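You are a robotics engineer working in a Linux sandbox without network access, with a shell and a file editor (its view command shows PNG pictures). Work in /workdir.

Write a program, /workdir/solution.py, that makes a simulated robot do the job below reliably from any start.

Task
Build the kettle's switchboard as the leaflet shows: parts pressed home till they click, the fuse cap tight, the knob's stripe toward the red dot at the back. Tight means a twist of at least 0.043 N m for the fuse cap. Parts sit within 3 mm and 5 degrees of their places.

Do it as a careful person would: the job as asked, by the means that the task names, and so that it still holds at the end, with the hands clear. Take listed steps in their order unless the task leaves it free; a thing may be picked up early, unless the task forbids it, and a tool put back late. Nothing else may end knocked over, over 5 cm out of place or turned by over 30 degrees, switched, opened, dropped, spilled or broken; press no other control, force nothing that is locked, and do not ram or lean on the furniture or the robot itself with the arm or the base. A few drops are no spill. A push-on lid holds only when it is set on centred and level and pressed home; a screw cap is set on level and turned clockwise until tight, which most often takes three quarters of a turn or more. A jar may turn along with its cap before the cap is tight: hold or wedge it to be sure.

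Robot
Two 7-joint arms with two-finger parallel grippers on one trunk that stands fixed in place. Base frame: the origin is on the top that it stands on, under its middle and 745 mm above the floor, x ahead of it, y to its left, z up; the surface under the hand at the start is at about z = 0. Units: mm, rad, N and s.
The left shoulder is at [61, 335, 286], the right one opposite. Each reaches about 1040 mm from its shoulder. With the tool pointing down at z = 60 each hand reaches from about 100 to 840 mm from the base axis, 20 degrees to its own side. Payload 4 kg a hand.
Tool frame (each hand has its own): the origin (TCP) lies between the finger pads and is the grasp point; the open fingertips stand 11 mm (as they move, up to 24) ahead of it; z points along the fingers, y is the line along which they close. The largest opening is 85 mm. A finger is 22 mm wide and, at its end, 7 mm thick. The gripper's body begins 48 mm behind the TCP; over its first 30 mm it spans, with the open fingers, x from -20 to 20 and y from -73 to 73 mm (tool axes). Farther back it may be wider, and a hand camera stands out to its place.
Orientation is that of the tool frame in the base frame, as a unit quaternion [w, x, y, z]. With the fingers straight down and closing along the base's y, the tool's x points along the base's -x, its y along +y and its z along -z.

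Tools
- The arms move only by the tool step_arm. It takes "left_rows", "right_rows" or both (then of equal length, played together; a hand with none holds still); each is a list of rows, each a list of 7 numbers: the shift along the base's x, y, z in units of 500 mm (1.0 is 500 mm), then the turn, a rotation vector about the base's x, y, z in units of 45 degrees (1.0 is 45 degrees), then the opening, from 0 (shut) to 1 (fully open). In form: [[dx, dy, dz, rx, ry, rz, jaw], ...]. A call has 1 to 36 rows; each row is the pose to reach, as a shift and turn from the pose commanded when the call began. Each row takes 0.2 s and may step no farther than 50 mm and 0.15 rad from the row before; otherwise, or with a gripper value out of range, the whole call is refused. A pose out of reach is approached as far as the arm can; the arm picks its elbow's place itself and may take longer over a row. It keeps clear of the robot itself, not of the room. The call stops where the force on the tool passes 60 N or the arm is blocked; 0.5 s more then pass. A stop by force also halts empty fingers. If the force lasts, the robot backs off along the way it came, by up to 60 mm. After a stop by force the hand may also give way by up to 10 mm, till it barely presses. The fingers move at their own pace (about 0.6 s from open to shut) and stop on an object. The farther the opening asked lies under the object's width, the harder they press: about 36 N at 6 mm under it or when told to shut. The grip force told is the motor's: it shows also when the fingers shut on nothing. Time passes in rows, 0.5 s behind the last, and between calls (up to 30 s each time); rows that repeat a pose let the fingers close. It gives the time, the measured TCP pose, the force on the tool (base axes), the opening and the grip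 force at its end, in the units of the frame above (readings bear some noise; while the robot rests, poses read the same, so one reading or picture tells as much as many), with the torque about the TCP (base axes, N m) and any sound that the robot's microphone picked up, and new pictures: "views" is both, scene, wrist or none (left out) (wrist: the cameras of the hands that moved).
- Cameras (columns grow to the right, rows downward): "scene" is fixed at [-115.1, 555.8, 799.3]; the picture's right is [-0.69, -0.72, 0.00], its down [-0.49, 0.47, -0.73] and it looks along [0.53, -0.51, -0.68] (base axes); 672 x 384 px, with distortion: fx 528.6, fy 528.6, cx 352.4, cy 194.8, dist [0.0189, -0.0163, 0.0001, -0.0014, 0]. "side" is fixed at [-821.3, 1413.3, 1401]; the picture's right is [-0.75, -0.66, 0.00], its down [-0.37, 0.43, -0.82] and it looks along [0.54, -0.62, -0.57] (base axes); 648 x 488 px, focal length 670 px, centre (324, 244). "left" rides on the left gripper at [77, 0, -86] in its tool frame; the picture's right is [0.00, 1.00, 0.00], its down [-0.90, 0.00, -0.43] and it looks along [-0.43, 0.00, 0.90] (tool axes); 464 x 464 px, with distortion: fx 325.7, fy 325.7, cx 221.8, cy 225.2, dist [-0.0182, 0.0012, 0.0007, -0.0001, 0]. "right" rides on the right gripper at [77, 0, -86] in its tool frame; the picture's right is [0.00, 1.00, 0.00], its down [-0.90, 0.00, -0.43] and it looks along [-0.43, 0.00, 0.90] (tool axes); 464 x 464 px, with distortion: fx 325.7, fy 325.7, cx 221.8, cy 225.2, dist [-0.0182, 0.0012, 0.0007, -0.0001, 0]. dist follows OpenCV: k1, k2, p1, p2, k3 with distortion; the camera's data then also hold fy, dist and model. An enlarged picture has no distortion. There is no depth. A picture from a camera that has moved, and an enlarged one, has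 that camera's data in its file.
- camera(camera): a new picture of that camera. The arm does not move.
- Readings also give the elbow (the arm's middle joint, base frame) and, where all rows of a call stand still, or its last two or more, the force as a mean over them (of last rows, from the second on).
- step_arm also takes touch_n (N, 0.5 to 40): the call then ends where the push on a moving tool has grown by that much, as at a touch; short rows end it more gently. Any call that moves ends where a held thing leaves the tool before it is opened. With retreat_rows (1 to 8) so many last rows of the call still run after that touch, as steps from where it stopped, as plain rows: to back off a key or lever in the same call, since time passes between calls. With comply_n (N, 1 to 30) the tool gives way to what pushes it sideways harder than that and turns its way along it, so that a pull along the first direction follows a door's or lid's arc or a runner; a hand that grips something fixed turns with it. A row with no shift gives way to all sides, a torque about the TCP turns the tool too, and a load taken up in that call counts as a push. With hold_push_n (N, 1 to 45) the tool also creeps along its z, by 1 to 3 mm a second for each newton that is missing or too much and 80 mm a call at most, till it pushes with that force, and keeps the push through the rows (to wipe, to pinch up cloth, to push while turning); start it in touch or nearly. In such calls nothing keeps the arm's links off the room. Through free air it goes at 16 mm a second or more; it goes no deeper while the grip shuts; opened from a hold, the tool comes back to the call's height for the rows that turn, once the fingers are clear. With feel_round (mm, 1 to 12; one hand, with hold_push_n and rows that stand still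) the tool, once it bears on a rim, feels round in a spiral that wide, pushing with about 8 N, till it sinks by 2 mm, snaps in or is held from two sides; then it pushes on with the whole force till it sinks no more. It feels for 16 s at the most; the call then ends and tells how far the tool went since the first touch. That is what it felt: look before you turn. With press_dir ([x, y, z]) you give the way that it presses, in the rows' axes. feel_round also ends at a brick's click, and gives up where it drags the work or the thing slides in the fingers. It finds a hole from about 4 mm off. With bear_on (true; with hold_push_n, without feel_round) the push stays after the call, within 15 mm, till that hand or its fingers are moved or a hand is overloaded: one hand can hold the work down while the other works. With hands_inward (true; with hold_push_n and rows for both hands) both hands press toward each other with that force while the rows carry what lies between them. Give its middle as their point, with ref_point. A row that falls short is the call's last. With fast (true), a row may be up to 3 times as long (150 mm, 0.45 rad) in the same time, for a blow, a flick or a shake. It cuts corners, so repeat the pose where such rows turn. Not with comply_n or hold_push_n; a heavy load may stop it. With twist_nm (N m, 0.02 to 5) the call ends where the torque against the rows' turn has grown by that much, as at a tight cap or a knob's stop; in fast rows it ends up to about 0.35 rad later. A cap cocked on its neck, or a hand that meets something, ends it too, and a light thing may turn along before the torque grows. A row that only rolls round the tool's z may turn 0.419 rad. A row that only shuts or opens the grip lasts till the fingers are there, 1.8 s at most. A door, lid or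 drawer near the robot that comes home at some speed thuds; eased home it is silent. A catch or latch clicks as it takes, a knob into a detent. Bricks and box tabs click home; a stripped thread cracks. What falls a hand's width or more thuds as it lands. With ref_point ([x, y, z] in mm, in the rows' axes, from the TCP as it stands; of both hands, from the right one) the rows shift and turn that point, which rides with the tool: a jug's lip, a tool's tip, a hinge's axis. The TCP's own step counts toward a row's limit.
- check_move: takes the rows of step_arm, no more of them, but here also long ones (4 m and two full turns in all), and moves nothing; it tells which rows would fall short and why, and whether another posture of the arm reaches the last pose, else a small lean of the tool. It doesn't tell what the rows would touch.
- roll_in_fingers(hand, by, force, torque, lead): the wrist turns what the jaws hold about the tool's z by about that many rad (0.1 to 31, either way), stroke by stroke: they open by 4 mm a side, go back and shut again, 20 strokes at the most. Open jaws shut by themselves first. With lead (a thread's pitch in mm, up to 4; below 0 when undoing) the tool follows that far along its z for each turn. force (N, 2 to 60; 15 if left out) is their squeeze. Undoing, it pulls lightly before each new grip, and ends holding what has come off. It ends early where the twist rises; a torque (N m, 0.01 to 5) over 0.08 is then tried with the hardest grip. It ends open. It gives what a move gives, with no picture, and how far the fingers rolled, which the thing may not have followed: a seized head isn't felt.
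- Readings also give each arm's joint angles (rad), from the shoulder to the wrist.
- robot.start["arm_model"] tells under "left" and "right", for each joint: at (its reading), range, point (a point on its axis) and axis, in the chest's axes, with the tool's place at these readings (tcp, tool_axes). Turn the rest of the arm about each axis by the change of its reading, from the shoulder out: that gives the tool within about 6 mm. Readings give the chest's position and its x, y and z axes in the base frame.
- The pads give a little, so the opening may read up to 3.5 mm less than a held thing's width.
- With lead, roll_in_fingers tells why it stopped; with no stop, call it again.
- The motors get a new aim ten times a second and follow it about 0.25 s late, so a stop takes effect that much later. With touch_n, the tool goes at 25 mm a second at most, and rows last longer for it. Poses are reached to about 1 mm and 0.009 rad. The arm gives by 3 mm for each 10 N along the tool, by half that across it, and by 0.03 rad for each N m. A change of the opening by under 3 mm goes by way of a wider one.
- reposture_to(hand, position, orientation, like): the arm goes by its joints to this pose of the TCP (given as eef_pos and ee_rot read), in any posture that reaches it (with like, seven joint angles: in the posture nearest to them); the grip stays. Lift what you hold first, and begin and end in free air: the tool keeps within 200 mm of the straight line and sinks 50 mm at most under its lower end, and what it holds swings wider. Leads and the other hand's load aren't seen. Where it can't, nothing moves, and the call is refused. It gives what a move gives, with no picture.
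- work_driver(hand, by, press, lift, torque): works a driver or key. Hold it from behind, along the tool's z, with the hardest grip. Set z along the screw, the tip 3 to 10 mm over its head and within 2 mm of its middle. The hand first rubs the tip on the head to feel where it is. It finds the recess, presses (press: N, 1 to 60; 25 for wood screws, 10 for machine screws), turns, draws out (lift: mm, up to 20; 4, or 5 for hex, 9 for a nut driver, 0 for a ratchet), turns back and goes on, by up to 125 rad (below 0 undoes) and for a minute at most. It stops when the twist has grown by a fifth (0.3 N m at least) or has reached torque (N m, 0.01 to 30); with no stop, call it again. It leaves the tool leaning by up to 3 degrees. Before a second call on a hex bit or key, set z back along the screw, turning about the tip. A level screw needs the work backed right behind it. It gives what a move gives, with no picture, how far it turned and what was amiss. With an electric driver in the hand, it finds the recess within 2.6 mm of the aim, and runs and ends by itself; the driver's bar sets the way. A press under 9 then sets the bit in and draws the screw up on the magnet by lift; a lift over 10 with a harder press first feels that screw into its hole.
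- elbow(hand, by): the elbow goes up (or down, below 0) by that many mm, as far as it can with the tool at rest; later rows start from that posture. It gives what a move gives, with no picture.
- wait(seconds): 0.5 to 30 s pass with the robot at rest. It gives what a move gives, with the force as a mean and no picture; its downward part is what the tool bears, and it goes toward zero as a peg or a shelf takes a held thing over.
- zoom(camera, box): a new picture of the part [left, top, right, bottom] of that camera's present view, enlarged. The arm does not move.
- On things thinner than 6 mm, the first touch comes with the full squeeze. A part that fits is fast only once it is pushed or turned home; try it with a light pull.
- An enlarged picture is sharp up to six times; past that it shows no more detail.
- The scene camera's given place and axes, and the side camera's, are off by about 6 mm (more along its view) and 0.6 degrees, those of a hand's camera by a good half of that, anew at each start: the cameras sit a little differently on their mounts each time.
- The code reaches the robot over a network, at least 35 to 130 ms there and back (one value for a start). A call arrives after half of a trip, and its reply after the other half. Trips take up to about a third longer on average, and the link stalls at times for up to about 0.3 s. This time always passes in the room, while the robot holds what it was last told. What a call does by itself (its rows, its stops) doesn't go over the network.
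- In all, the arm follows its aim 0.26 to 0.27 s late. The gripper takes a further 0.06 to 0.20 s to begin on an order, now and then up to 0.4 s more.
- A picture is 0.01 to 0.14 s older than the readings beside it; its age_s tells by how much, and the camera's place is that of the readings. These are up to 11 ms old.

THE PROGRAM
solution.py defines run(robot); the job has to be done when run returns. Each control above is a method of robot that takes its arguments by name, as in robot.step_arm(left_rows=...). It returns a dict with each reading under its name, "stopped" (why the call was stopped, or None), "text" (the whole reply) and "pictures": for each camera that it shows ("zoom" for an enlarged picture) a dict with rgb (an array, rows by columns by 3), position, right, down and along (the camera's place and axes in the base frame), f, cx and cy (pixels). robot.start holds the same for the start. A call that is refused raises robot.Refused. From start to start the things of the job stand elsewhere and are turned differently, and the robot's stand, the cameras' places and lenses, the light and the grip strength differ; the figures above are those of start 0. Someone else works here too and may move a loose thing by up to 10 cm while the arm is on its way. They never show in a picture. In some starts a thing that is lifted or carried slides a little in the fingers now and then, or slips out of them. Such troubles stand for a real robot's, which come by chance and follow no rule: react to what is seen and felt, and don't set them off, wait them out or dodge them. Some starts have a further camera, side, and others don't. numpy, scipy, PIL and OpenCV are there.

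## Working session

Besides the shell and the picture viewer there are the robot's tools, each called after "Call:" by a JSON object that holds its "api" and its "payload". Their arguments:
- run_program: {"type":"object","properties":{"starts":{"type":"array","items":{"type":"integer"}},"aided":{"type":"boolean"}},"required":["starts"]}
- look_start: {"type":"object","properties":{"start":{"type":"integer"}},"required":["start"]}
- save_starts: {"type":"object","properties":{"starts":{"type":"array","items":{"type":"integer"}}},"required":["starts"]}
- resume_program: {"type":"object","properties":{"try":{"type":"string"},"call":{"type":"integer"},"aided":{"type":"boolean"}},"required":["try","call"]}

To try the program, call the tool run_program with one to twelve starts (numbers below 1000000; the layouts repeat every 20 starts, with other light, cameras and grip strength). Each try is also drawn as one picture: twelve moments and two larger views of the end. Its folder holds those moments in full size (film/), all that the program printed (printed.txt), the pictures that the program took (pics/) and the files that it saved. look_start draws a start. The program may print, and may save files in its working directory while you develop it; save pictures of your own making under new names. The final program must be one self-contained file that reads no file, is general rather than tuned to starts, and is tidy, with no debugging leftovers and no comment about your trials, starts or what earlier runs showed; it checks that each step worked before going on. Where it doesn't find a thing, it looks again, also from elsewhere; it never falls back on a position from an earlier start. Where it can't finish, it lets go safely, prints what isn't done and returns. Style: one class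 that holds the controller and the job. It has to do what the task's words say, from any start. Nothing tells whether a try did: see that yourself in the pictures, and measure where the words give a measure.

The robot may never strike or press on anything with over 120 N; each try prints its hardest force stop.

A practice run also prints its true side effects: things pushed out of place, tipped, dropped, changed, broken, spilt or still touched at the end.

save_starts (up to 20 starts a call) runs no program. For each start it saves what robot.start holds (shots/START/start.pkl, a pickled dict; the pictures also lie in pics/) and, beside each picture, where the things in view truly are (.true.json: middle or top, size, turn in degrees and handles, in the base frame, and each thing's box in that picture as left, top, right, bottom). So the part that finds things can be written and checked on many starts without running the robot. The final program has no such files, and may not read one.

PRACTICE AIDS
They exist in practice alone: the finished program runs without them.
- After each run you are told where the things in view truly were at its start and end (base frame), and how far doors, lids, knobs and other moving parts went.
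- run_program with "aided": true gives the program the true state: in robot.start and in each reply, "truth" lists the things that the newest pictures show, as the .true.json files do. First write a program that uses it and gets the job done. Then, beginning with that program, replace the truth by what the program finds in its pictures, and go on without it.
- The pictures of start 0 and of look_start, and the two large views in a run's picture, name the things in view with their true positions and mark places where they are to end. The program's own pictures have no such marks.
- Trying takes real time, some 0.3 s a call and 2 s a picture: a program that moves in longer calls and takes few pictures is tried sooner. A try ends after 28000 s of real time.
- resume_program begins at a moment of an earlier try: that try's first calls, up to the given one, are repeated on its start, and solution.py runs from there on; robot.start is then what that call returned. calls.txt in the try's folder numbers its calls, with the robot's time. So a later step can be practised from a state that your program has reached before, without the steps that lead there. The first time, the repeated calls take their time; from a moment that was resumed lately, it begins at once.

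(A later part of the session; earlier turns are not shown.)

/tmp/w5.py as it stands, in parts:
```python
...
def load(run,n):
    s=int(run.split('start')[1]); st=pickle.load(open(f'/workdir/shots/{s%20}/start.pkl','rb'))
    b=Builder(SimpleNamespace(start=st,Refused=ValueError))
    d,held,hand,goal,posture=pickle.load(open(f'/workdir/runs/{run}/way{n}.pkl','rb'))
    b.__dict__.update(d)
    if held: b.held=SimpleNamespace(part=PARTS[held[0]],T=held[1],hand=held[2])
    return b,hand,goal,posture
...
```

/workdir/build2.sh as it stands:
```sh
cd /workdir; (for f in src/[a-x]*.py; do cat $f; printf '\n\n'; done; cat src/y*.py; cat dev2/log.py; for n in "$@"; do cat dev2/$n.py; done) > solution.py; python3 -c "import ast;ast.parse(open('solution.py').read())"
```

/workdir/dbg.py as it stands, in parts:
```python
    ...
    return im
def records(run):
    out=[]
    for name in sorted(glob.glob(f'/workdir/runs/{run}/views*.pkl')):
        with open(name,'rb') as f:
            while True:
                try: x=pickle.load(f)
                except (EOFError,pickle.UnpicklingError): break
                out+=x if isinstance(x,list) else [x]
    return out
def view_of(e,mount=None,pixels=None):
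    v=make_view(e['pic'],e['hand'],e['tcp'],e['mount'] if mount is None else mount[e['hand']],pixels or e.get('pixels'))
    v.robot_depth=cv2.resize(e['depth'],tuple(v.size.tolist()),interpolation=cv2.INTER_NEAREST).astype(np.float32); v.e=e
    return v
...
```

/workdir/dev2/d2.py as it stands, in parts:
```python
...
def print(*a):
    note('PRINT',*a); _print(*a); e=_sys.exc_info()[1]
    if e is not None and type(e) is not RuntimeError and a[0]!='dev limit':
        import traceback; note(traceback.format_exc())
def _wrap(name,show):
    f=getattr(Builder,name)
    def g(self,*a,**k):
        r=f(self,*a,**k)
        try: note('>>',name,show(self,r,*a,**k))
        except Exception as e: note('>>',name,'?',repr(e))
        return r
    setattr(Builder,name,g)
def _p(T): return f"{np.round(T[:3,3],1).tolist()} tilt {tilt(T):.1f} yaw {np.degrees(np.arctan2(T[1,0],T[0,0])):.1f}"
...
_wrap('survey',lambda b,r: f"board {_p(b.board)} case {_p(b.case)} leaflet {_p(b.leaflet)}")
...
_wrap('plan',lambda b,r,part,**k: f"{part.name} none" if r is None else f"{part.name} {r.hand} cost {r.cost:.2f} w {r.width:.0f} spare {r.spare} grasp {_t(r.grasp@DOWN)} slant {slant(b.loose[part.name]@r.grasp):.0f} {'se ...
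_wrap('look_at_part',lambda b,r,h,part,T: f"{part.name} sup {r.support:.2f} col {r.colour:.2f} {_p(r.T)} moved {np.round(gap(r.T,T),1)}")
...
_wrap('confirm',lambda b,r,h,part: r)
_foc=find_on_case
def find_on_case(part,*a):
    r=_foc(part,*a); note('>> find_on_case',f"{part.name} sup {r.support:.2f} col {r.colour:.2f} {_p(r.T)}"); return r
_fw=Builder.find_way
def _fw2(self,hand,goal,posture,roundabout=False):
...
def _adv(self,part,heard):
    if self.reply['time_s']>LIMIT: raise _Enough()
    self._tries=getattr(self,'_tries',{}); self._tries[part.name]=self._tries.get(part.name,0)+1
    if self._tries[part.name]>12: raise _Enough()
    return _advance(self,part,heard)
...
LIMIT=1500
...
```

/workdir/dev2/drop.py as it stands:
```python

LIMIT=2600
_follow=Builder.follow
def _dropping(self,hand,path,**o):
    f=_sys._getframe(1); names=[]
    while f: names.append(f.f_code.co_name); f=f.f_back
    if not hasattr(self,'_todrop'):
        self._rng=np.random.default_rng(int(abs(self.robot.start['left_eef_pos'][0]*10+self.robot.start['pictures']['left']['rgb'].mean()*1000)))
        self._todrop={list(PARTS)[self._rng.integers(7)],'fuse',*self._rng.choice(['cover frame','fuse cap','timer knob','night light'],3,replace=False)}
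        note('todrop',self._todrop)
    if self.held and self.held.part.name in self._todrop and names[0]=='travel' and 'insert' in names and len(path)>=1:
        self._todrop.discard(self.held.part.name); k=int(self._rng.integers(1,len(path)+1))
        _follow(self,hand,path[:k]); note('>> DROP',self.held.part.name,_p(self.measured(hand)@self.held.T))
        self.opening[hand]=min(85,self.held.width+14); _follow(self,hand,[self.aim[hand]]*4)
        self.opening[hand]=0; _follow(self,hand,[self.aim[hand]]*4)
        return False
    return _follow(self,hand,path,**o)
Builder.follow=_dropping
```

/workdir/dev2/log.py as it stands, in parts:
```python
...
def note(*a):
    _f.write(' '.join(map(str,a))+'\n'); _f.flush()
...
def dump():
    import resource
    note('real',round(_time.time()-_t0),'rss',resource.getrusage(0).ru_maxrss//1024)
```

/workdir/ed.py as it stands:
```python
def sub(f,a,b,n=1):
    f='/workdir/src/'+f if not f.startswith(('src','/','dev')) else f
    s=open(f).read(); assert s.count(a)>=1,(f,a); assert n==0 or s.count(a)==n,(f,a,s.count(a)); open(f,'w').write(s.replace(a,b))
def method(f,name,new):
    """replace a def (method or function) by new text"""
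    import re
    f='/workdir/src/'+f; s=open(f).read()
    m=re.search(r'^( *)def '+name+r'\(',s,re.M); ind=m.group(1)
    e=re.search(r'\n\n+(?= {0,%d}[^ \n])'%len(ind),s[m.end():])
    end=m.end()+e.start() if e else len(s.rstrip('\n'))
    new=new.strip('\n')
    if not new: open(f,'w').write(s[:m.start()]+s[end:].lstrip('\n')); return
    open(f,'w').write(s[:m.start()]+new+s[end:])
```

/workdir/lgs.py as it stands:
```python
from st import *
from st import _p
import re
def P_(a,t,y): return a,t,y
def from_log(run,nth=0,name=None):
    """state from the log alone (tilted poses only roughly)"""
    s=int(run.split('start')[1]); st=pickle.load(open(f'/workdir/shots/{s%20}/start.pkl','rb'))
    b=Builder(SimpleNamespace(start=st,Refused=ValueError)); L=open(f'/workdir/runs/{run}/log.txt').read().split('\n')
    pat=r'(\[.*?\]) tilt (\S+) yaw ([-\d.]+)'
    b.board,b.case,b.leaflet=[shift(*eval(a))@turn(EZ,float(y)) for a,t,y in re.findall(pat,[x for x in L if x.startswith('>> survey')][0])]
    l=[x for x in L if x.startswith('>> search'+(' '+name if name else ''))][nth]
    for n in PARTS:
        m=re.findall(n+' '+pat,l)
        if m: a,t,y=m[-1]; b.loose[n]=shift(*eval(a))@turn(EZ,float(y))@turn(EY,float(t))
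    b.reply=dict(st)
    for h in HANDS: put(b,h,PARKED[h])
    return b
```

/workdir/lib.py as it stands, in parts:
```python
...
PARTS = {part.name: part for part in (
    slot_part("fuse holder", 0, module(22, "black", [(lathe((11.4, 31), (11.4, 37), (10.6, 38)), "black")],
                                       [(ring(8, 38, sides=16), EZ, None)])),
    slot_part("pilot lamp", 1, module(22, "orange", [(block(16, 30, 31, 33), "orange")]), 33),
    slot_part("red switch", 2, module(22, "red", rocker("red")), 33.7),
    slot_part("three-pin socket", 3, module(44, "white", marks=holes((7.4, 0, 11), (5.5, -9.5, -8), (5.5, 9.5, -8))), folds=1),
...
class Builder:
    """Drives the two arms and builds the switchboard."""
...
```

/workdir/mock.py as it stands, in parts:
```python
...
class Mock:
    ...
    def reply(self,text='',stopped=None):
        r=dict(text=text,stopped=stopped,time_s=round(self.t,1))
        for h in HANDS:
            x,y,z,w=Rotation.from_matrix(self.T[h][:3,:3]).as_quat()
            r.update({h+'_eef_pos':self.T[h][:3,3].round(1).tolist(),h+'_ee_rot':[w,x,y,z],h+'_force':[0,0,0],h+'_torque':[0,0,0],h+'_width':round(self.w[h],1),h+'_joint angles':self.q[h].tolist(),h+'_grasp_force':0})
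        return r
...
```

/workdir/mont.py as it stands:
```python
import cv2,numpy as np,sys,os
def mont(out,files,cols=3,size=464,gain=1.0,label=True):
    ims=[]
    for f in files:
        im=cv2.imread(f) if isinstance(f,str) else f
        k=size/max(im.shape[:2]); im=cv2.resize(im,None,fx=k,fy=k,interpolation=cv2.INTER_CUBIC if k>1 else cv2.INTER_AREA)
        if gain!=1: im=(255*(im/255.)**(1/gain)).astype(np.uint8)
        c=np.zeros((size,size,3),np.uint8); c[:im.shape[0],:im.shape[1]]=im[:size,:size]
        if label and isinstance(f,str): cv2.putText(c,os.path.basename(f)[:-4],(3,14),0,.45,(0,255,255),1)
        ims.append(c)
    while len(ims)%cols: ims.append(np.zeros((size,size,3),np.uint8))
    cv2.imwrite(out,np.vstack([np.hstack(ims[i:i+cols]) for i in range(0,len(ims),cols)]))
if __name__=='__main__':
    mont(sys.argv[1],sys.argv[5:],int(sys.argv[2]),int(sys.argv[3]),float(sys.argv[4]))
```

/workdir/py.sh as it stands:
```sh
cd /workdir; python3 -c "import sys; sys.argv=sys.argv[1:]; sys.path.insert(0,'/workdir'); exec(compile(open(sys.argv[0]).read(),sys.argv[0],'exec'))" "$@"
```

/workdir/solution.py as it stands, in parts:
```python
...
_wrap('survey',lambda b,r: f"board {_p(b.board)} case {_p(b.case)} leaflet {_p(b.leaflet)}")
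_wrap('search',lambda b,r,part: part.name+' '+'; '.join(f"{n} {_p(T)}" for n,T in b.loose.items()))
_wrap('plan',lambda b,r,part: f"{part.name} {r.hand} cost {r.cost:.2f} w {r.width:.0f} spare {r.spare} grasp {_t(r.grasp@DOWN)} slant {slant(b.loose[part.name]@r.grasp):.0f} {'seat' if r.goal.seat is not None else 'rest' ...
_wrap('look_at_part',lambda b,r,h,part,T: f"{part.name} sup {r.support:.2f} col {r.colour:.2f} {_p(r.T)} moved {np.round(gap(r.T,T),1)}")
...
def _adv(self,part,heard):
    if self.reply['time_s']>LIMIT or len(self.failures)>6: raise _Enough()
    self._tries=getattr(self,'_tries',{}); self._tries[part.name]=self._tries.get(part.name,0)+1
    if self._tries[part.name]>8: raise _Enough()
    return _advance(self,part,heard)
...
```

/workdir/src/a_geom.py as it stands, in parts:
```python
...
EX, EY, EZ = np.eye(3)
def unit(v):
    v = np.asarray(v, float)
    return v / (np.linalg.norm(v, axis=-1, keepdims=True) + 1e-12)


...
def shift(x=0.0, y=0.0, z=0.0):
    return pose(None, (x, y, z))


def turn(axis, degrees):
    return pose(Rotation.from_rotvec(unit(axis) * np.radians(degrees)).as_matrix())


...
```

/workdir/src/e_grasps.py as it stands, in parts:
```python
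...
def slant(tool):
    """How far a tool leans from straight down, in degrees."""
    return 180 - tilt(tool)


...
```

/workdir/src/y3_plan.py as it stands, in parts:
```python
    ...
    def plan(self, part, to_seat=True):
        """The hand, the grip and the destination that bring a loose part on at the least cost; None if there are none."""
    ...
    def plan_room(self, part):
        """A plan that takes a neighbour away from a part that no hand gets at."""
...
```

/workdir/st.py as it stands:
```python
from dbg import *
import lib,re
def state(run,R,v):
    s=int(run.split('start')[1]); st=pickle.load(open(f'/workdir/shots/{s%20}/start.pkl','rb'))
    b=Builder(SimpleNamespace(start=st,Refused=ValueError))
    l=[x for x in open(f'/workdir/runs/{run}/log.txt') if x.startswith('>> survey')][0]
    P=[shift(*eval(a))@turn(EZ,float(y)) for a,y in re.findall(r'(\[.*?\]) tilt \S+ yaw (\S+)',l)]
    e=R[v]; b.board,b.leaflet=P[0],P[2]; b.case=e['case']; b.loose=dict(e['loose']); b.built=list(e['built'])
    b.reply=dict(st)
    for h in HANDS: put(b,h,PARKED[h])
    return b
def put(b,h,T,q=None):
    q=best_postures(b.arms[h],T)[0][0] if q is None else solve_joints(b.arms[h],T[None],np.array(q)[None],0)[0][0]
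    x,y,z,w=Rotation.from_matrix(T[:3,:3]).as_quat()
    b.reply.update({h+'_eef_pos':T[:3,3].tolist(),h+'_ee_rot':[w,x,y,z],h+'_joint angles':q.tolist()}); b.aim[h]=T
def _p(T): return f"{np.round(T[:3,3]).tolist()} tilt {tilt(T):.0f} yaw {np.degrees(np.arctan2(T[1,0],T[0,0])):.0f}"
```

```bash
cd /workdir && cat > /tmp/e14.py <<'EOF'
from ed import *
sub('dev2/d2.py',"lambda b,r,part: f\"{part.name} {r.hand} cost","lambda b,r,part,**k: f\"{part.name} none\" if r is None else f\"{part.name} {r.hand} cost")
sub('dev2/d2.py',"if self.reply['time_s']>LIMIT or len(self.failures)>6:","if self.reply['time_s']>LIMIT:")
sub('dev2/d2.py',"self._tries[part.name]>8","self._tries[part.name]>12")
sub('dev2/d2.py',"_fw=Builder.find_way","""_foc=find_on_case
def find_on_case(part,*a):
    r=_foc(part,*a); note('>> find_on_case',f"{part.name} sup {r.support:.2f} col {r.colour:.2f} {_p(r.T)}"); return r
_fw=Builder.find_way""")
sub('dev2/d2.py',"_wrap('search',lambda b,r,part: part.name+' '+'; '.join(f\"{n} {_p(T)}\" for n,T in b.loose.items()))","""def _snap(b,tag):
    d={k:v for k,v in b.__dict__.items() if k not in('robot','troubles','lenses','reply','held','_rng')}; d['reply']={k:v for k,v in b.reply.items() if k!='pictures'}
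    _pickle.dump(d,open(f'{tag}{b._n}.pkl','wb')); return ''
_wrap('search',lambda b,r,part: _snap(b,'state')+part.name+' '+'; '.join(f"{n} {_p(T)}" for n,T in b.loose.items()))""")
s=open('dbg.py').read()
a=s.index('def records'); b=s.index('def view_of')
open('dbg.py','w').write(s[:a]+'''def records(run):
    out=[]
    for name in sorted(glob.glob(f'/workdir/runs/{run}/views*.pkl')):
        with open(name,'rb') as f:
            while True:
                try: x=pickle.load(f)
                except (EOFError,pickle.UnpicklingError): break
                out+=x if isinstance(x,list) else [x]
    return out
'''+s[b:])
EOF
sh py.sh /tmp/e14.py; df -h /workdir | tail -1; ls runs | tail -8; ls runs/028_start19
```

```text
/dev/vda        252G  2.4G   79G   3% /
027_start3
027_start9
028_start12
028_start16
028_start18
028_start19
028_start2
028_start5
calls.txt
film.png
log.txt
printed.txt
solution.py
```

```bash
cd /workdir && cat > /tmp/p3.py <<'EOF'
from lgs import *
from lgs import _p
import time
def lying(o,top,t):
    d=unit(np.array([top[0],top[1],0.])); yaw=np.degrees(np.arctan2(d[1],d[0]))
    return shift(*o)@turn(EZ,yaw)@turn(EY,t)
def chain(b,name,n=6):
    part=PARTS[name]
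    for i in range(n):
        t=time.process_time()
        try: p=b.plan(part) or b.plan_room(part)
        except RuntimeError as e: print('  X',e,round(time.process_time()-t,1)); return
        print('  ',p.part.name,p.hand,f"cost {p.cost:.2f} w {p.width:.0f} slant {slant(b.loose[p.part.name]@p.grasp):.0f}",'seat' if p.goal.seat is not None else 'rest',_p(p.goal.T),round(time.process_time()-t,1))
        if p.goal.seat is not None: return
        b.loose[p.part.name]=p.goal.T@shift(z=0)
b=from_log('028_start19')
print({n:_p(T) for n,T in b.loose.items()})
print(_p(b.board),_p(b.case))
b.loose['fuse holder']=lying((161.6,336.9,9.1),(-8.6,17.1),84)
b.loose['pilot lamp']=lying((123.1,-12.5,9),(-15,4.5),84)
for n in ('fuse holder','pilot lamp'): print(n); chain(b,n)
EOF
grep -n "search\|PRINT" runs/028_start19/log.txt | cut -c1-700 | head; timeout 560 sh py.sh /tmp/p3.py
```

```text
90:>> search fuse holder cover frame [210.7, -59.0, 21.4] tilt 10.4 yaw -89.6; fuse [385.2, 250.5, 9.0] tilt 0.0 yaw -90.3; three-pin socket [460.0, 267.1, 4.8] tilt 11.2 yaw 129.2; two-pin socket [198.7, 247.2, 9.0] tilt 0.0 yaw 154.6; timer unit [324.4, -459.2, 0.0] tilt 0.0 yaw 141.6; night light [195.2, -441.2, 0.0] tilt 0.0 yaw 5.6; fuse holder [161.6, 336.9, 9.1] tilt 84.1 yaw -58.4; red switch [305.4, -313.3, 9.0] tilt 0.0 yaw -87.2; pilot lamp [123.1, -12.5, 9.0] tilt 83.0 yaw -19.8; white switch [156.9, 175.3, 9.0] tilt 0.0 yaw -74.9; timer knob [321.1, -357.9, 9.0] tilt 0.0 yaw 59.1; fuse cap [365.9, 308.4, 9.0] tilt 0.0 yaw 43.9
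91:PRINT Trouble with the fuse holder: no hand can get at it.
99:>> search fuse holder cover frame [210.7, -59.0, 21.4] tilt 10.4 yaw -89.6; fuse [385.2, 250.5, 9.0] tilt 0.0 yaw -90.3; three-pin socket [460.0, 267.1, 4.8] tilt 11.2 yaw 129.2; two-pin socket [198.7, 247.2, 9.0] tilt 0.0 yaw 154.6; timer unit [324.4, -459.2, 0.0] tilt 0.0 yaw 141.6; night light [195.2, -441.2, 0.0] tilt 0.0 yaw 5.6; red switch [305.4, -313.3, 9.0] tilt 0.0 yaw -87.2; pilot lamp [123.1, -12.5, 9.0] tilt 83.0 yaw -19.8; white switch [156.9, 175.3, 9.0] tilt 0.0 yaw -74.9; timer knob [321.1, -357.9, 9.0] tilt 0.0 yaw 59.1; fuse cap [365.9, 308.4, 9.0] tilt 0.0 yaw 43.9; fuse holder [161.4, 336.7, 9.1] tilt 84.5 yaw -79.2
100:PRINT Trouble with the fuse holder: no hand can get at it.
106:>> search fuse holder cover frame [210.7, -59.0, 21.4] tilt 10.4 yaw -89.6; fuse [385.2, 250.5, 9.0] tilt 0.0 yaw -90.3; three-pin socket [460.0, 267.1, 4.8] tilt 11.2 yaw 129.2; two-pin socket [198.7, 247.2, 9.0] tilt 0.0 yaw 154.6; timer unit [324.4, -459.2, 0.0] tilt 0.0 yaw 141.6; night light [195.2, -441.2, 0.0] tilt 0.0 yaw 5.6; red switch [305.4, -313.3, 9.0] tilt 0.0 yaw -87.2; pilot lamp [123.1, -12.5, 9.0] tilt 83.0 yaw -19.8; white switch [156.9, 175.3, 9.0] tilt 0.0 yaw -74.9; timer knob [321.1, -357.9, 9.0] tilt 0.0 yaw 59.1; fuse cap [365.9, 308.4, 9.0] tilt 0.0 yaw 43.9; fuse holder [161.8, 336.8, 10.0] tilt 84.3 yaw -79.2
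107:PRINT Trouble with the fuse holder: no hand can get at it.
114:>> search fuse holder cover frame [210.7, -59.0, 21.4] tilt 10.4 yaw -89.6; fuse [385.2, 250.5, 9.0] tilt 0.0 yaw -90.3; three-pin socket [460.0, 267.1, 4.8] tilt 11.2 yaw 129.2; two-pin socket [198.7, 247.2, 9.0] tilt 0.0 yaw 154.6; timer unit [324.4, -459.2, 0.0] tilt 0.0 yaw 141.6; night light [195.2, -441.2, 0.0] tilt 0.0 yaw 5.6; red switch [305.4, -313.3, 9.0] tilt 0.0 yaw -87.2; pilot lamp [123.1, -12.5, 9.0] tilt 83.0 yaw -19.8; white switch [156.9, 175.3, 9.0] tilt 0.0 yaw -74.9; timer knob [321.1, -357.9, 9.0] tilt 0.0 yaw 59.1; fuse cap [365.9, 308.4, 9.0] tilt 0.0 yaw 43.9; fuse holder [163.0, 337.1, 13.0] tilt 84.6 yaw -88.4
115:PRINT Trouble with the fuse holder: no hand can get at it.
121:>> search fuse holder cover frame [210.7, -59.0, 21.4] tilt 10.4 yaw -89.6; fuse [385.2, 250.5, 9.0] tilt 0.0 yaw -90.3; three-pin socket [460.0, 267.1, 4.8] tilt 11.2 yaw 129.2; two-pin socket [198.7, 247.2, 9.0] tilt 0.0 yaw 154.6; timer unit [324.4, -459.2, 0.0] tilt 0.0 yaw 141.6; night light [195.2, -441.2, 0.0] tilt 0.0 yaw 5.6; red switch [305.4, -313.3, 9.0] tilt 0.0 yaw -87.2; pilot lamp [123.1, -12.5, 9.0] tilt 83.0 yaw -19.8; white switch [156.9, 175.3, 9.0] tilt 0.0 yaw -74.9; timer knob [321.1, -357.9, 9.0] tilt 0.0 yaw 59.1; fuse cap [365.9, 308.4, 9.0] tilt 0.0 yaw 43.9; fuse holder [162.4, 336.8, 10.5] tilt 84.3 yaw -80.2
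122:PRINT Trouble with the fuse holder: no hand can get at it.
{'fuse holder': '[162.0, 337.0, 9.0] tilt 84 yaw -58', 'pilot lamp': '[123.0, -12.0, 9.0] tilt 83 yaw -20', 'red switch': '[305.0, -313.0, 9.0] tilt 0 yaw -87', 'three-pin socket': '[460.0, 267.0, 5.0] tilt 11 yaw 129', 'white switch': '[157.0, 175.0, 9.0] tilt 0 yaw -75', 'two-pin socket': '[199.0, 247.0, 9.0] tilt 0 yaw 155', 'timer unit': '[324.0, -459.0, 0.0] tilt 0 yaw 142', 'cover frame': '[211.0, -59.0, 21.0] tilt 10 yaw -90', 'fuse': '[385.0, 250.0, 9.0] tilt 0 yaw -90', 'fuse cap': '[366.0, 308.0, 9.0] tilt 0 yaw 44', 'timer knob': '[321.0, -358.0, 9.0] tilt 0 yaw 59', 'night light': '[195.0, -441.0, 0.0] tilt 0 yaw 6'}
[290.0, -59.0, 9.0] tilt 0 yaw -90 [330.0, -60.0, 59.0] tilt 0 yaw -90
fuse holder
   fuse holder left cost 11.95 w 38 slant 31 rest [200.0, 337.0, 11.0] tilt 90 yaw 90 0.8
   fuse holder left cost 3.73 w 40 slant 45 rest [200.0, 356.0, 1.0] tilt 0 yaw -135 4.1
   fuse holder right cost 0.52 w 22 slant 0 seat [330.0, 41.0, 49.0] tilt 0 yaw -90 1.1
pilot lamp
   pilot lamp left cost 8.96 w 40 slant 36 rest [272.0, 148.0, 20.0] tilt 90 yaw 90 1.1
   pilot lamp right cost 4.12 w 40 slant 30 rest [200.0, -268.0, 10.0] tilt 0 yaw -90 3.5
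   pilot lamp left cost 0.35 w 40 slant 0 seat [330.0, 18.0, 49.0] tilt 0 yaw -90 1.7
```

```bash
cd /workdir && cat src/c2_find.py
```

```text
# ---------------------------------------------------------------- finding things by their colours and edges

# colour: share, then the means and the spreads of log red / green, log green / blue and log brightness, against the mat's
PALETTE = {
    "black": ((.35, .28, -.14, -.15, .03, .04, .35), (.25, .09, .07, -1.45, .1, .08, .3), (.2, .5, .32, -1.15, .08, .13, .28),
              (.2, .28, -.01, -1.05, .08, .07, .4)),
    "white": ((.7, .28, -.13, .95, .03, .04, .16), (.15, .29, -.07, .65, .03, .04, .2), (.15, .3, 0, .05, .07, .07, .45)),
    "grey": ((.8, .255, -.16, .5, .025, .035, .2), (.2, .26, -.05, -.35, .08, .07, .4)),
    "red": ((.4, 1.37, -.03, -.14, .12, .05, .2), (.3, 1.05, -.12, .27, .15, .04, .2), (.2, 1.4, .14, -.75, .25, .1, .25),
            (.1, .65, -.16, .65, .2, .04, .2)),
    "orange": ((.4, .78, .64, .17, .06, .17, .3), (.4, .85, 1.17, 0, .05, .33, .3), (.15, .64, .25, .55, .07, .14, .15),
               (.05, .4, -.1, .9, .1, .1, .15)),
    "green": ((.45, -.11, .32, .2, .04, .06, .22), (.35, -.09, .4, -.26, .09, .07, .25), (.2, 0, .2, .36, .07, .08, .28)),
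    "steel": ((.5, .31, 0, 0, .05, .06, .35), (.4, .29, -.08, .5, .04, .05, .35), (.1, .15, 0, .1, .08, .05, .3)),
    "gold": ((.45, .43, .38, .43, .025, .08, .18), (.25, .39, .22, .6, .025, .09, .18), (.2, .42, .53, -.5, .07, .15, .25),
             (.1, .31, .03, .7, .05, .2, .4)),
    "brown": ((.4, .65, .4, -.7, .04, .09, .33), (.35, .59, .23, -.4, .05, .08, .25), (.25, .48, .03, .06, .06, .08, .26)),
    "mat": ((.85, 0, 0, 0, .03, .03, .18), (.15, .01, .03, -.42, .035, .035, .2)),
    "wood": ((.45, .49, .25, .33, .03, .05, .16), (.35, .46, .19, .52, .03, .06, .16), (.15, .52, .3, .05, .035, .045, .24),
             (.05, .53, .32, -.35, .04, .05, .2), (.04, .15, .08, .05, .08, .04, .25), (.04, .33, .15, .15, .08, .05, .3))}
SHADES = (np.arange(-0.4, 1.9, 0.02), np.arange(-0.5, 1.7, 0.025), np.arange(-2.0, 1.5, 0.1))
VIEW_DIRECTIONS = spread_directions(150)
ORIENTATIONS = np.array([turn(EZ, yaw) @ leaning(up, EZ) for up in (EZ, -EZ, EX, -EX, EY, -EY, *spread_directions(60))
                         for yaw in range(0, 360, 18)])


def colour_table():
    """How well each colour explains each shade, from 0 to 1; and how surely the shade is that of a part."""
    density = np.zeros((len(COLOURS), *map(len, SHADES)), np.float32)
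    for colour, lumps in PALETTE.items():
        for share, *lump in lumps:
            bells = [np.exp(-0.5 * ((axis - mean) / spread) ** 2) / spread for axis, mean, spread in zip(SHADES, lump, lump[3:])]
            density[COLOURS.index(colour)] += share * np.einsum("i,j,k->ijk", *bells)
    density = density.reshape(len(COLOURS), -1)
    parts, ground = density[:COLOURS.index("gold")].max(0), density[COLOURS.index("mat"):].max(0)
    fits = (density + 0.01) / (density + 0.03 + np.maximum(0.03 * density.max(0), 0.4 * (ground - density)))
    mat, wood = fits[COLOURS.index("mat")].copy(), fits[COLOURS.index("wood")]
    fits[COLOURS.index("mat")], fits[COLOURS.index("print")] = (1 + mat - wood) / 2, 0.8 - 0.8 * np.maximum(mat, wood)
    fits[COLOURS.index("any")] = 0.6
    return fits, parts / (parts + 3 * ground + 0.1)


FITS, FOREGROUND = colour_table()


def mat_colour(view):
    pixels = view.tone[view.robot_depth > 500]
    red, green, blue = pixels.T
    pixels = pixels[(green > 1.04 * red) & (green > 1.1 * blue) & (green > 25)]
    return np.median(pixels, 0) if len(pixels) > 8000 else None


def read_shades(view, mat):
    logs = np.log(view.tone + 6) - np.log(mat + 6).astype(np.float32)
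    features = (logs[..., 0] - logs[..., 1], logs[..., 1] - logs[..., 2], logs.mean(2))
    view.shade = np.ravel_multi_index([np.round((feature - axis[0]) / (axis[1] - axis[0])).astype(int)
                                       for feature, axis in zip(features, SHADES)], [*map(len, SHADES)], mode="clip").astype(np.int32)
    view.unexplained, view.slants = view.robot_depth > 5000, None


def edge_nearness(view):
    """For each of six slants how near each pixel is to an edge of that slant, from 0 to 255."""
    if view.slants is None:
        coarse = min(1.0, 1.8 * view.T[2, 3] / view.f)
        root = np.sqrt(cv2.resize(view.tone, None, fx=coarse, fy=coarse, interpolation=cv2.INTER_AREA) + 6)
        right, down = cv2.Sobel(root, -1, 1, 0), cv2.Sobel(root, -1, 0, 1)
        slopes = [np.linalg.norm(right * np.cos(a) + down * np.sin(a), axis=2) for a in np.arange(6, dtype=np.float32) * np.pi / 6]
        sharp = [np.maximum(0, slopes[k - 3] - 1.5 * slopes[k]) ** 2 for k in range(6)]
        view.slants = np.uint8([cv2.resize(cv2.GaussianBlur(255 * s / (s + 4), (0, 0), 1.2), view.size) for s in sharp])
    return view.slants


def silhouette(view, points, grow):
    """The pixels that a convex solid, grown by so many mm, covers."""
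    mask = np.zeros(view.shade.shape, np.uint8)
    pixels, depth = project(view, points)
    hull = cv2.convexHull(np.clip(np.round(pixels), -2e4, 2e4).astype(np.int32))
    cv2.fillConvexPoly(mask, hull, 1)
    cv2.polylines(mask, [hull], True, 1, int(np.clip(2 * grow * view.f / np.median(depth), 1, 80)))
    return mask > 0


def explain(view, things, grow=2.5):
    """Mark the pixels that the robot and the known things (by name: shape and pose) account for."""
    view.unexplained = view.robot_depth > 5000
    for name, (shape, T) in things.items():
        if in_picture(view, project(view, apply(T, shape.points))[0], -60).any() or name in ("case", "leaflet"):
            pieces = {"leaflet": [(LEAFLET_ROOM, "any")], "board": [piece for piece in shape.solids if piece[1] == "any"],
                      "case": shape.solids + [(points, "any") for points, _, _ in shape.marks]}.get(name, shape.solids)
            for points, colour in pieces:
                covered = silhouette(view, apply(T, points), grow)
                if name == "case" and colour != "any":
                    covered[covered] = FITS[COLOURS.index(colour)][view.shade[covered]] > 0.2
                view.unexplained &= ~covered


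def find_spots(view, board, level=20.0):
    """Patches in a part's colours that nothing known explains: their place, size and area in each colour."""
    scale = view.f / np.linalg.norm(on_level(view, view.size / 2, level) - view.T[:3, 3])
    brush = np.ones((max(3, 2 * int(1.5 * scale) + 1),) * 2, np.uint8)
    mask = ((FOREGROUND[view.shade] > 0.5) & view.unexplained).astype(np.uint8)
    mask = cv2.morphologyEx(cv2.morphologyEx(mask, cv2.MORPH_OPEN, brush), cv2.MORPH_CLOSE, brush)
    count, labels = cv2.connectedComponents(mask)
    rim = cv2.dilate(np.pad(view.robot_depth < 5000, 1, constant_values=True).astype(np.uint8), brush)[1:-1, 1:-1]
    spots = []
    for label in range(1, count):
        rows, columns = np.nonzero(labels == label)
        places = on_level(view, np.c_[columns, rows], level)
        middle = on_level(view, (columns.mean(), rows.mean()), level)
        pixel_area = (project(view, middle)[1] / view.f) ** 2
        size = 2 * np.linalg.norm(places - middle, axis=1).max()
        on_board = apply(inverse(board), middle)[:2]
        if len(rows) * pixel_area > 50 and size < 190 and (TABLE_TOP[0] < on_board).all() and (on_board < TABLE_TOP[1]).all():
            areas = (FITS[:, view.shade[rows, columns]] > 0.6).sum(1) * pixel_area
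            spots.append(SimpleNamespace(point=middle, size=size, view=view, area=len(rows) * pixel_area, areas=areas,
                                         ray=unit(middle - view.T[:3, 3]), whole=not rim[rows, columns].any()))
    return spots


def height_map(things):
    """The height of whatever lies under a place, in cells of 3 mm."""
    heights = np.zeros((500, 700), np.float32)
    solids = [apply(T, points) for name, (shape, T) in things.items() if name != "leaflet" for points, _ in shape.solids]
    for points in sorted(solids, key=lambda points: points[:, 2].max()):
        hull = cv2.convexHull(np.round(points[:, 1::-1] / 3 + (350, 100)).astype(np.int32))
        cv2.fillConvexPoly(heights, hull, float(points[:, 2].max()))
    return heights


def height_under(heights, points):
    cells = np.clip(np.round(points[..., :2] / 3 + (100, 350)).astype(int), 0, np.array(heights.shape) - 1)
    return heights[cells[..., 0], cells[..., 1]]


def lift_needed(shape, poses, heights):
    """How far each of the poses has to rise to rest on what lies under it."""
    points = np.vstack([shape.corners[::1 + len(shape.corners) // 40], shape.skin[::1 + len(shape.skin) // 60]])
    world = points @ poses[:, :3, :3].transpose(0, 2, 1) + poses[:, None, :3, 3]
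    return (height_under(heights, world) - world[..., 2]).max(1)


def facing(shape, poses, view):
    """The poses in the camera's axes, and for each the direction from which the camera sees the shape."""
    if shape.skin_shown is None:
        eyes = shape.middle + 400 * VIEW_DIRECTIONS
        shape.skin_shown = np.array([~hidden(shape.skin, eye, shape.planes) for eye in eyes])
        shape.edges_shown = np.array([np.bincount(*facing_edges(shape, eye), len(shape.points)) for eye in eyes])
    local = (inverse(view.T) @ poses).astype(np.float32)
    return local, unit(-np.einsum("nij,ni->nj", local[:, :3, :3], local[:, :3, 3]) - shape.middle)


def sighted(view, local, points, weights):
    """For rows of poses and weighted points: pose and point numbers, places, pixel rows and columns, and weights."""
    which, index = np.nonzero(weights)
    places = (points.astype(np.float32) @ local[:, :3, :3].transpose(0, 2, 1) + local[:, None, :3, 3])[which, index]
    column, row = (np.float32(view.centre + 0.5) + view.f * places[:, :2] / np.maximum(places[:, 2:], 1)).astype(int).T
    inside = (column >= 0) & (column < view.size[0]) & (row >= 0) & (row < view.size[1])
    row, column = row * inside, column * inside
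    return which, index, places, row, column, weights[which, index] * (inside & view.unexplained[row, column])


def colour_scores(shape, poses, views, samples):
    """For each pose the area that shows the right colour less the area that does not, and the area looked at."""
    step = max(1, len(shape.skin) // (2 * samples))
    score, looked_at = np.zeros((2, len(poses)))
    for view in views:
        local, towards = facing(shape, poses, view)
        weights = np.maximum(0, towards @ shape.normals[::step].T) * shape.skin_shown[:, ::step][(towards @ VIEW_DIRECTIONS.T).argmax(1)]
        which, index, places, row, column, area = sighted(view, local, shape.skin[::step], weights * shape.area[::step] * step)
        area *= (view.T[2, 3] / np.maximum(places[:, 2], 50)) ** 2
        score += np.bincount(which, area * (2 * FITS[shape.colour[::step][index], view.shade[row, column]] - 1), len(poses))
        looked_at += np.bincount(which, area, len(poses))
    return score, looked_at


def rough_scores(shape, poses, views, samples):
    """For each pose how well colours and edges fit."""
    if len(poses) > 600:
        return np.concatenate([rough_scores(shape, half, views, samples) for half in np.array_split(poses, 2)])
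    step = max(1, len(shape.points) // (4 * samples))
    score = colour_scores(shape, poses, views, samples)[0]
    for view in views:
        local, towards = facing(shape, poses, view)
        weights = (shape.edges_shown * shape.length)[:, ::step][(towards @ VIEW_DIRECTIONS.T).argmax(1)] * step
        which, index, places, row, column, length = sighted(view, local, shape.points[::step], weights)
        along = (shape.tangents[::step].astype(np.float32) @ local[:, :3, :3].transpose(0, 2, 1))[which, index]
        right, down = (along[:, :2] - places[:, :2] * along[:, 2:] / np.maximum(places[:, 2:], 1)).T
        nearness = edge_nearness(view)[np.round(np.arctan2(down, right) * 6 / np.pi).astype(int) % 6, row, column]
        score += np.bincount(which, length * np.hypot(right, down) * 14 * (nearness / 255 - 0.15), len(poses))
    return score


def climb(shape, poses, views, steps, settle, samples):
    """Shake the poses by the given (keep, tries, turn, shift) steps and keep for each what scores best."""
    random = np.random.default_rng(0)
    scores = rough_scores(shape, poses, views, samples)
    for keep, tries, turn_by, shift_by in steps:
        poses = poses[np.argsort(-scores)[:keep]]
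        shaken = np.repeat(poses, tries, 0)
        noise = random.normal(size=(len(shaken), 6)) * np.r_[np.radians(turn_by), shift_by]
        noise[::tries] = 0
        middles = shaken[:, :3, :3] @ shape.middle + shaken[:, :3, 3] + noise[:, 3:]
        shaken[:, :3, :3] = Rotation.from_rotvec(noise[:, :3]).as_matrix() @ shaken[:, :3, :3]
        shaken[:, :3, 3] = middles - shaken[:, :3, :3] @ shape.middle
        shaken = settle(shaken)
        table = rough_scores(shape, shaken, views, samples).reshape(-1, tries)
        poses, scores = shaken[np.arange(len(table)) * tries + table.argmax(1)], table.max(1)
    return poses[np.argsort(-scores)]


def find_level(shape, guess, spread, views, screens=()):
    """A large thing that stands level within (mm, mm, degrees) of a guess: its pose and how well its edges fit."""
    offsets = np.random.default_rng(0).uniform(-1, 1, (600, 3)) * spread
    poses = np.array([guess] + [shift(x, y) @ guess @ turn(EZ, yaw) for x, y, yaw in offsets])
    steps = [(keep, 12, (0, 0, size / 4), (size, size, 0)) for keep, size in ((20, 16), (10, 10), (6, 6), (4, 4), (3, 3), (3, 2))]
    poses = climb(shape, poses, views, steps, lambda poses: poses, 1000)
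    return best_fit(shape, [*poses[1:], *around(poses[0], 6)], views, (12, 7, 4, 3, 2, 1.5), LEVEL, screens)


def surroundings(things):
    """What a part may rest on and hide behind."""
    screens = [moved_planes(T, shape.planes[1:] if shape is BOARD else shape.planes) for shape, T in things.values()]
    return SimpleNamespace(heights=height_map(things), screens=sum(screens, []))


def judge(part, T, views, scene):
    """How well a part in this pose agrees with the views. The fuse, all glass and mirror, has no colour to go by."""
    colour, area = (float(value[0]) for value in colour_scores(part.shape, T[None], views, 1000))
    support, length = edge_support(part.shape, T, views, 0.5, scene.screens)
    share = 0.35 if part is FUSE else colour / (area + 1e-6)
    return SimpleNamespace(part=part, T=T, support=support, colour=share, score=colour + 12 * length * (support - 0.2),
                           plausible=support > max(0.36, 0.9 - share) and length > 0.6 * part.shape.size.max())


def follow_stripe(part, T, views, screens):
    """The pose of a part, for the knob turned about its axis to where the stripe's own edges point."""
    if part is not KNOB:
        return T
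    stripe = fit_pose(STRIPE, T, views, (1.2, 0.8, 0.6, 0.4, 0.4), LEVEL, screens, T[:3, :3])
    return pose(stripe[:3, :3], T[:3, 3]) if edge_support(STRIPE, stripe, views, 0.3, screens)[0] > 0.6 else T


def lookalikes(part, T):
    """Poses in which the part has much the same outline."""
    turns = [turn(EZ, angle) for angle in (range(0, 360, 20) if part.is_round else (0, 90, 180, 270))]
    if part.folds != 1:
        turns = turns[:1 if part.is_round else 2]
    if part.shape.solids[-1][1] == "black":
        turns += [turn(EY, 180) @ R for R in turns]
    return [T @ about(part.shape.middle, R) for R in turns]


def lay_frame(T, heights):
    """The pose in which the frame, laid down at T, comes to rest on what is under it."""
    flat, sole = shift(*T[:2, 3]) @ turn(EZ, heading(T)), FRAME.shape.points[FRAME.shape.points[:, 2] < 0.1]
    under = height_under(heights, apply(flat, sole))
    z, along, across = linprog((1, 0, 0), -np.c_[np.ones(len(sole)), sole[:, :2]], -under, bounds=(None, None)).x
    return shift(z=z) @ flat @ leaning(EZ, unit((-along, -across, 1)))


def refine_frame(T, views, scene, reaches, doubt=0.8):
    """Fit the frame's edges as it rests on what is under it, unless a free fit is much the better."""
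    laid = fit_pose(FRAME.shape, lay_frame(T, scene.heights), views, reaches[:3], LEVEL, scene.screens)
    laid = judge(FRAME, fit_pose(FRAME.shape, lay_frame(laid, scene.heights), views, reaches[2:], LEVEL, scene.screens), views, scene)
    free = best_of(judge(FRAME, fit_pose(FRAME.shape, guess, views, reaches, RESTING, scene.screens), views, scene)
                   for guess in (T, laid.T))
    return laid if laid.score > doubt * free.score else free


def refine(part, T, views, scene, reaches=(4, 2.5, 1.5, 1, 0.7)):
    """Fit a lying or standing part's edges; one that stands about upright is set right on what is under it."""
    if part is FRAME:
        return refine_frame(T, views, scene, reaches)
    found = judge(part, fit_pose(part.shape, T, views, reaches, RESTING, scene.screens), views, scene)
    standing = found.T if tilt(found.T) < 14 else T
    if tilt(standing) < 14:
        middle = apply(standing, part.shape.middle)
        upright = about(middle, leaning(standing[:3, 2], EZ)) @ standing
        lifts = [*height_under(scene.heights, middle + ring(10, 0, sides=4)) - upright[2, 3],
                 *lift_needed(part.shape, upright[None], scene.heights), *[T[2, 3] - upright[2, 3]] * (tilt(T) < 0.01)]
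        lift, ray = min(lifts, key=abs), middle - views[0].T[:3, 3]
        if abs(lift) < 7:
            upright = shift(*ray * lift / min(ray[2], -50)) @ upright
            level = judge(part, fit_pose(part.shape, upright, views, reaches[1:], LEVEL, scene.screens), views, scene)
            if level.score > (0.75 if tilt(found.T) < 7 else 0.94) * found.score:
                return level
    return found


def group_spots(spots):
    """For each thing the two or three clearest patches that show it from different places."""
    groups = []
    for spot in sorted(spots, key=lambda spot: (not spot.whole, -spot.area)):
        group = min(groups, key=lambda group: np.linalg.norm(group[0].point - spot.point), default=None)
        if group is None or np.linalg.norm(group[0].point - spot.point) > max(20, 0.45 * group[0].size):
            groups.append([spot])
        elif spot.whole == group[0].whole and all(gap(spot.view.T, other.view.T)[0] > 20 for other in group):
            group.append(spot)
    return [group[:3] for group in groups]


def rough_poses(part, spots, heights):
    """Poses in which the part's colours cover the patches well, no two leaning alike, and the best score."""
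    shape, views = part.shape, [spot.view for spot in spots[:2]]
    ups = ORIENTATIONS[:, 2, :3]
    poses = ORIENTATIONS[(part.folds == 1) | ((ups[:, 0] > -0.01) & ((np.abs(ups[:, 1]) < 0.3) | (not part.is_round)))].copy()

    def settle(poses):
        poses[:, 2, 3] += lift_needed(shape, poses, heights)
        return poses

    poses[:, :3, 3] = spots[0].point - poses[:, :3, :3] @ shape.middle
    poses[:, :3, 3] += lift_needed(shape, poses, heights)[:, None] * spots[0].ray / spots[0].ray[2]
    wide = max(4.0, (spots[0].size - np.linalg.norm(shape.size)) / 2)
    steps = [(120, 6, 4, wide), (60, 8, 5, 3), (30, 12, 4, 2), (16, 16, 3, 1.2), (8, 24, 2, 0.7)]
    free = climb(shape, settle(poses), views, [(keep, tries, (a, a, a), (d, d, 0)) for keep, tries, a, d in steps], settle, 100)
    standing = climb(shape, poses[:20], views, [(keep // 4, 2 * tries, (0, 0, a), (d, d, 0)) for keep, tries, a, d in steps], settle, 100)
    guesses = []
    for T in free:
        if len(guesses) < 3 and all(angle_between(T[2, :3], other[2, :3]) > 15 for other in guesses):
            guesses.append(T)
    guesses = np.array([*guesses, standing[0]])
    scores = rough_scores(shape, guesses, views, 200)
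    return guesses[scores > 0.7 * scores.max()], scores.max()


def best_of(fits):
    return max(fits, key=lambda fit: fit.score)


def best_lookalike(found, views, scene):
    part = found.part
    poses = sorted(lookalikes(part, found.T)[1:], key=lambda T: -judge(part, T, views, scene).score)[:2]
    return best_of([found, *(refine(part, T, views, scene, (3, 2, 1.2, 0.7)) for T in poses)])


def same_footprint(first, second):
    return first is not second and np.allclose(first.shape.size[:2], second.shape.size[:2], atol=7)


def line_up(found, views, scene):
    """Copies of the views, each shifted by the few mm that make it agree with the others about a part's place."""
    places = [best_fit(found.part.shape, around(found.T, 2), [view], (4, 2.5, 1.5, 1), SLIDING, scene.screens)[0] for view in views]
    return [SimpleNamespace(**{**vars(view), "T": shift(*(found.T - T)[:3, 3]) @ view.T}) for view, T in zip(views, places)]


def recognise(names, spots, scene):
    """For each of the named parts that these patches could be, its best fit."""
    views = [spot.view for spot in spots]
    rough = {name: rough_poses(PARTS[name], spots, scene.heights) for name in names if could_be(PARTS[name], spots)}
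    enough = max([0.2 * spots[0].area, *(0.6 * score for _, score in rough.values())])
    fits = {name: best_of(refine(PARTS[name], T, views, scene) for T in guesses)
            for name, (guesses, score) in rough.items() if score > enough}
    if fits and len(views) > 1:
        views = line_up(best_of(fits.values()), views, scene)
        fits = {name: best_of(refine(fit.part, T, views, scene) for T in (fit.T, *rough[name][0])) for name, fit in fits.items()}
    leader = fits and best_of(fits.values())
    for name, fit in fits.items():
        if same_footprint(fit.part, leader.part):
            fit = best_of([fit, refine(fit.part, leader.T, views, scene)])
        fits[name] = best_lookalike(fit, views, scene)
    return fits


def could_be(part, spots):
    """Whether the patches show enough of the part's main colour."""
    colour = "green" if part.name == "night light" else part.shape.solids[-1 if part.is_round else 1][1]
    return any(spot.areas[COLOURS.index(colour)] > min(0.15 * spot.area, 200) for spot in spots)


def identify(names, spots, scene, is_credible):
    """Share the named parts out among the patches: the fits that are credible, by name."""
    fits = [recognise(names, group, scene) for group in group_spots(spots)]
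    scores = np.array([[fit[name].score if name in fit and is_credible(fit[name]) else 0 for name in names] for fit in fits])
    pairs = zip(*linear_sum_assignment(scores, maximize=True)) if fits else ()
    return {names[k]: fits[i][names[k]] for i, k in pairs if scores[i, k] > 0.8 * scores[i].max()}


def find_frame(near, views, scene):
    """The cover frame, wherever it lies around a place."""
    def settle(poses):
        poses[:, 2, 3] += lift_needed(FRAME.shape, poses, scene.heights)
        return poses

    offsets = np.random.default_rng(0).uniform(-1, 1, (4000, 3)) * (150, 150, 90)
    poses = np.array([near] + [shift(x, y) @ near @ turn(EZ, yaw) for x, y, yaw in offsets])
    steps = [(keep, 12, (size / 3, size / 3, size / 3), (size, size, 0)) for keep, size in ((80, 12), (40, 8), (20, 5), (10, 3), (5, 2))]
    poses = climb(FRAME.shape, settle(poses), views, steps, settle, 200)
    found = best_of(refine_frame(T, views, scene, (8, 5, 3, 2, 1.2), 0.5) for T in (near, *poses[:3]))
    return refine_frame(found.T, views, scene, (5, 3, 2, 1.5, 1.2), 0.5)


def find_on_case(part, case, views, scene):
    """The best fit of a part that lies anywhere on top of the case."""
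    guesses = []
    for x in range(-120, 121, 30):
        point, size = apply(case, (x, 0, 15)), np.linalg.norm(part.shape.size) + 24
        spots = [SimpleNamespace(point=point, size=size, view=view, ray=unit(point - view.T[:3, 3])) for view in views]
        guesses += list(rough_poses(part, spots, scene.heights)[0])
    guesses = np.array(guesses)[np.argsort(-rough_scores(part.shape, np.array(guesses), views, 200))[:8]]
    return best_lookalike(best_of(refine(part, T, views, scene) for T in guesses), views, scene)


def fit_in_hand(held, tool, views, screens):
    """The pose of a held part, and whether it has slid or swung between the finger pads."""
    shape, pad = held.part.shape, np.array([0, 0, tip_depth(held.width) - 4])

    def slipped(along, down, angle):
        return tool @ about(pad, shift(along, 0, down) @ turn(EY, angle)) @ held.T

    def fit(guess, reaches, swing, slide, sink):
        stiffness = (8, swing, 0.2 if held.part.is_round else 8, slide, 0.02, sink)
        T = fit_pose(shape, guess, views, reaches, stiffness, screens, tool[:3, :3])
        slip = inverse(tool) @ T @ inverse(held.T)
        along, _, down = apply(slip, pad) - pad
        doubt = 0.012 * abs(along) + 0.005 * max(down, -4 * down) + 0.2 * abs(rotvec(slip)[1])
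        return SimpleNamespace(T=T, score=edge_support(shape, T, views, 0.4, screens, upright=0.3)[0] - doubt)

    far = np.array([slipped(*slip) for slip in itertools.product(range(-10, 11, 2), range(-4, 13, 2), range(-30, 31, 5))])
    guesses = [*far[np.argsort(-rough_scores(shape, far, views, 150))[:2]],
               *(slipped(0, down, angle) for down in (0, 2.5, 5, 7.5) for angle in (-5, 0, 5))]
    firm = fit(tool @ held.T, (2, 1.2, 0.8, 0.6, 0.5), *((8, 0.02, 3) if held.sure else (0.5, 0.02, 0.7)))
    loose = best_of(fit(guess, (1.5, 1, 0.7, 0.5), 0.3, 0.3, 0.1) for guess in guesses)
    has_slipped = loose.score > firm.score + 0.06
    return follow_stripe(held.part, loose.T if has_slipped else firm.T, views, screens), has_slipped
```

```bash
cd /workdir && python3 -c "
import pickle
for s in (19,16,12,5,2): print(s,pickle.load(open(f'shots/{s}/start.pkl','rb'))['left_eef_pos'])"; ls shots; grep -n "DROP" runs/028_start*/log.txt | cut -c1-150
```

```text
19 [421.7, 342.9, 314.3]
16 [506.1, 378.3, 264.2]
12 [438.7, 320.9, 340.4]
5 [400.8, 225.2, 365.2]
2 [399.8, 227.0, 366.2]
0
1
10
11
12
13
14
15
16
17
18
19
2
3
4
5
6
7
8
9
runs/028_start12/log.txt:96:>> DROP fuse holder [357.0, 66.4, 91.7] tilt 0.1 yaw -74.3
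runs/028_start16/log.txt:304:>> DROP timer unit [327.7, -149.8, 100.9] tilt 0.3 yaw -90.3
runs/028_start18/log.txt:185:>> DROP red switch [288.1, -286.2, 88.9] tilt 0.3 yaw -69.4
runs/028_start18/log.txt:411:>> DROP fuse [364.3, 164.5, 64.6] tilt 0.1 yaw -90.4
runs/028_start18/log.txt:528:>> DROP fuse cap [331.0, 68.8, 98.8] tilt 0.3 yaw -52.7
runs/028_start18/log.txt:728:>> DROP timer knob [330.8, -176.6, 93.8] tilt 0.6 yaw -114.2
runs/028_start2/log.txt:135:>> DROP pilot lamp [375.6, -368.5, 89.3] tilt 0.4 yaw 36.7
runs/028_start2/log.txt:391:>> DROP cover frame [255.0, -110.2, 111.6] tilt 0.1 yaw -89.8
runs/028_start2/log.txt:456:>> DROP fuse [416.8, 130.0, 58.4] tilt 0.3 yaw -90.1
runs/028_start2/log.txt:641:>> DROP fuse cap [379.4, -9.6, 99.5] tilt 0.1 yaw 30.3
runs/028_start2/log.txt:680:>> DROP timer knob [344.0, -312.1, 63.1] tilt 0.1 yaw -105.7
runs/028_start5/log.txt:417:>> DROP timer unit [321.7, -271.2, 70.7] tilt 0.2 yaw -75.7
runs/028_start5/log.txt:491:>> DROP cover frame [289.5, -111.3, 113.1] tilt 0.2 yaw -89.8
```

```bash
cd /workdir && python3 - <<'EOF'
s=open('dev2/drop.py').read()
s=s.replace("        note('todrop',self._todrop)","        if abs(self.robot.start['left_eef_pos'][0]-421.7)<1.5 and abs(self.robot.start['left_eef_pos'][1]-342.9)<1.5: self._todrop=set()\n        note('todrop',self._todrop)")
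s=s.replace("LIMIT=2600","LIMIT=3000")
open('dev2/drop.py','w').write(s)
EOF
sh build2.sh d2 drop && cp -r src keep/src_029
```

```text
(no output)
```

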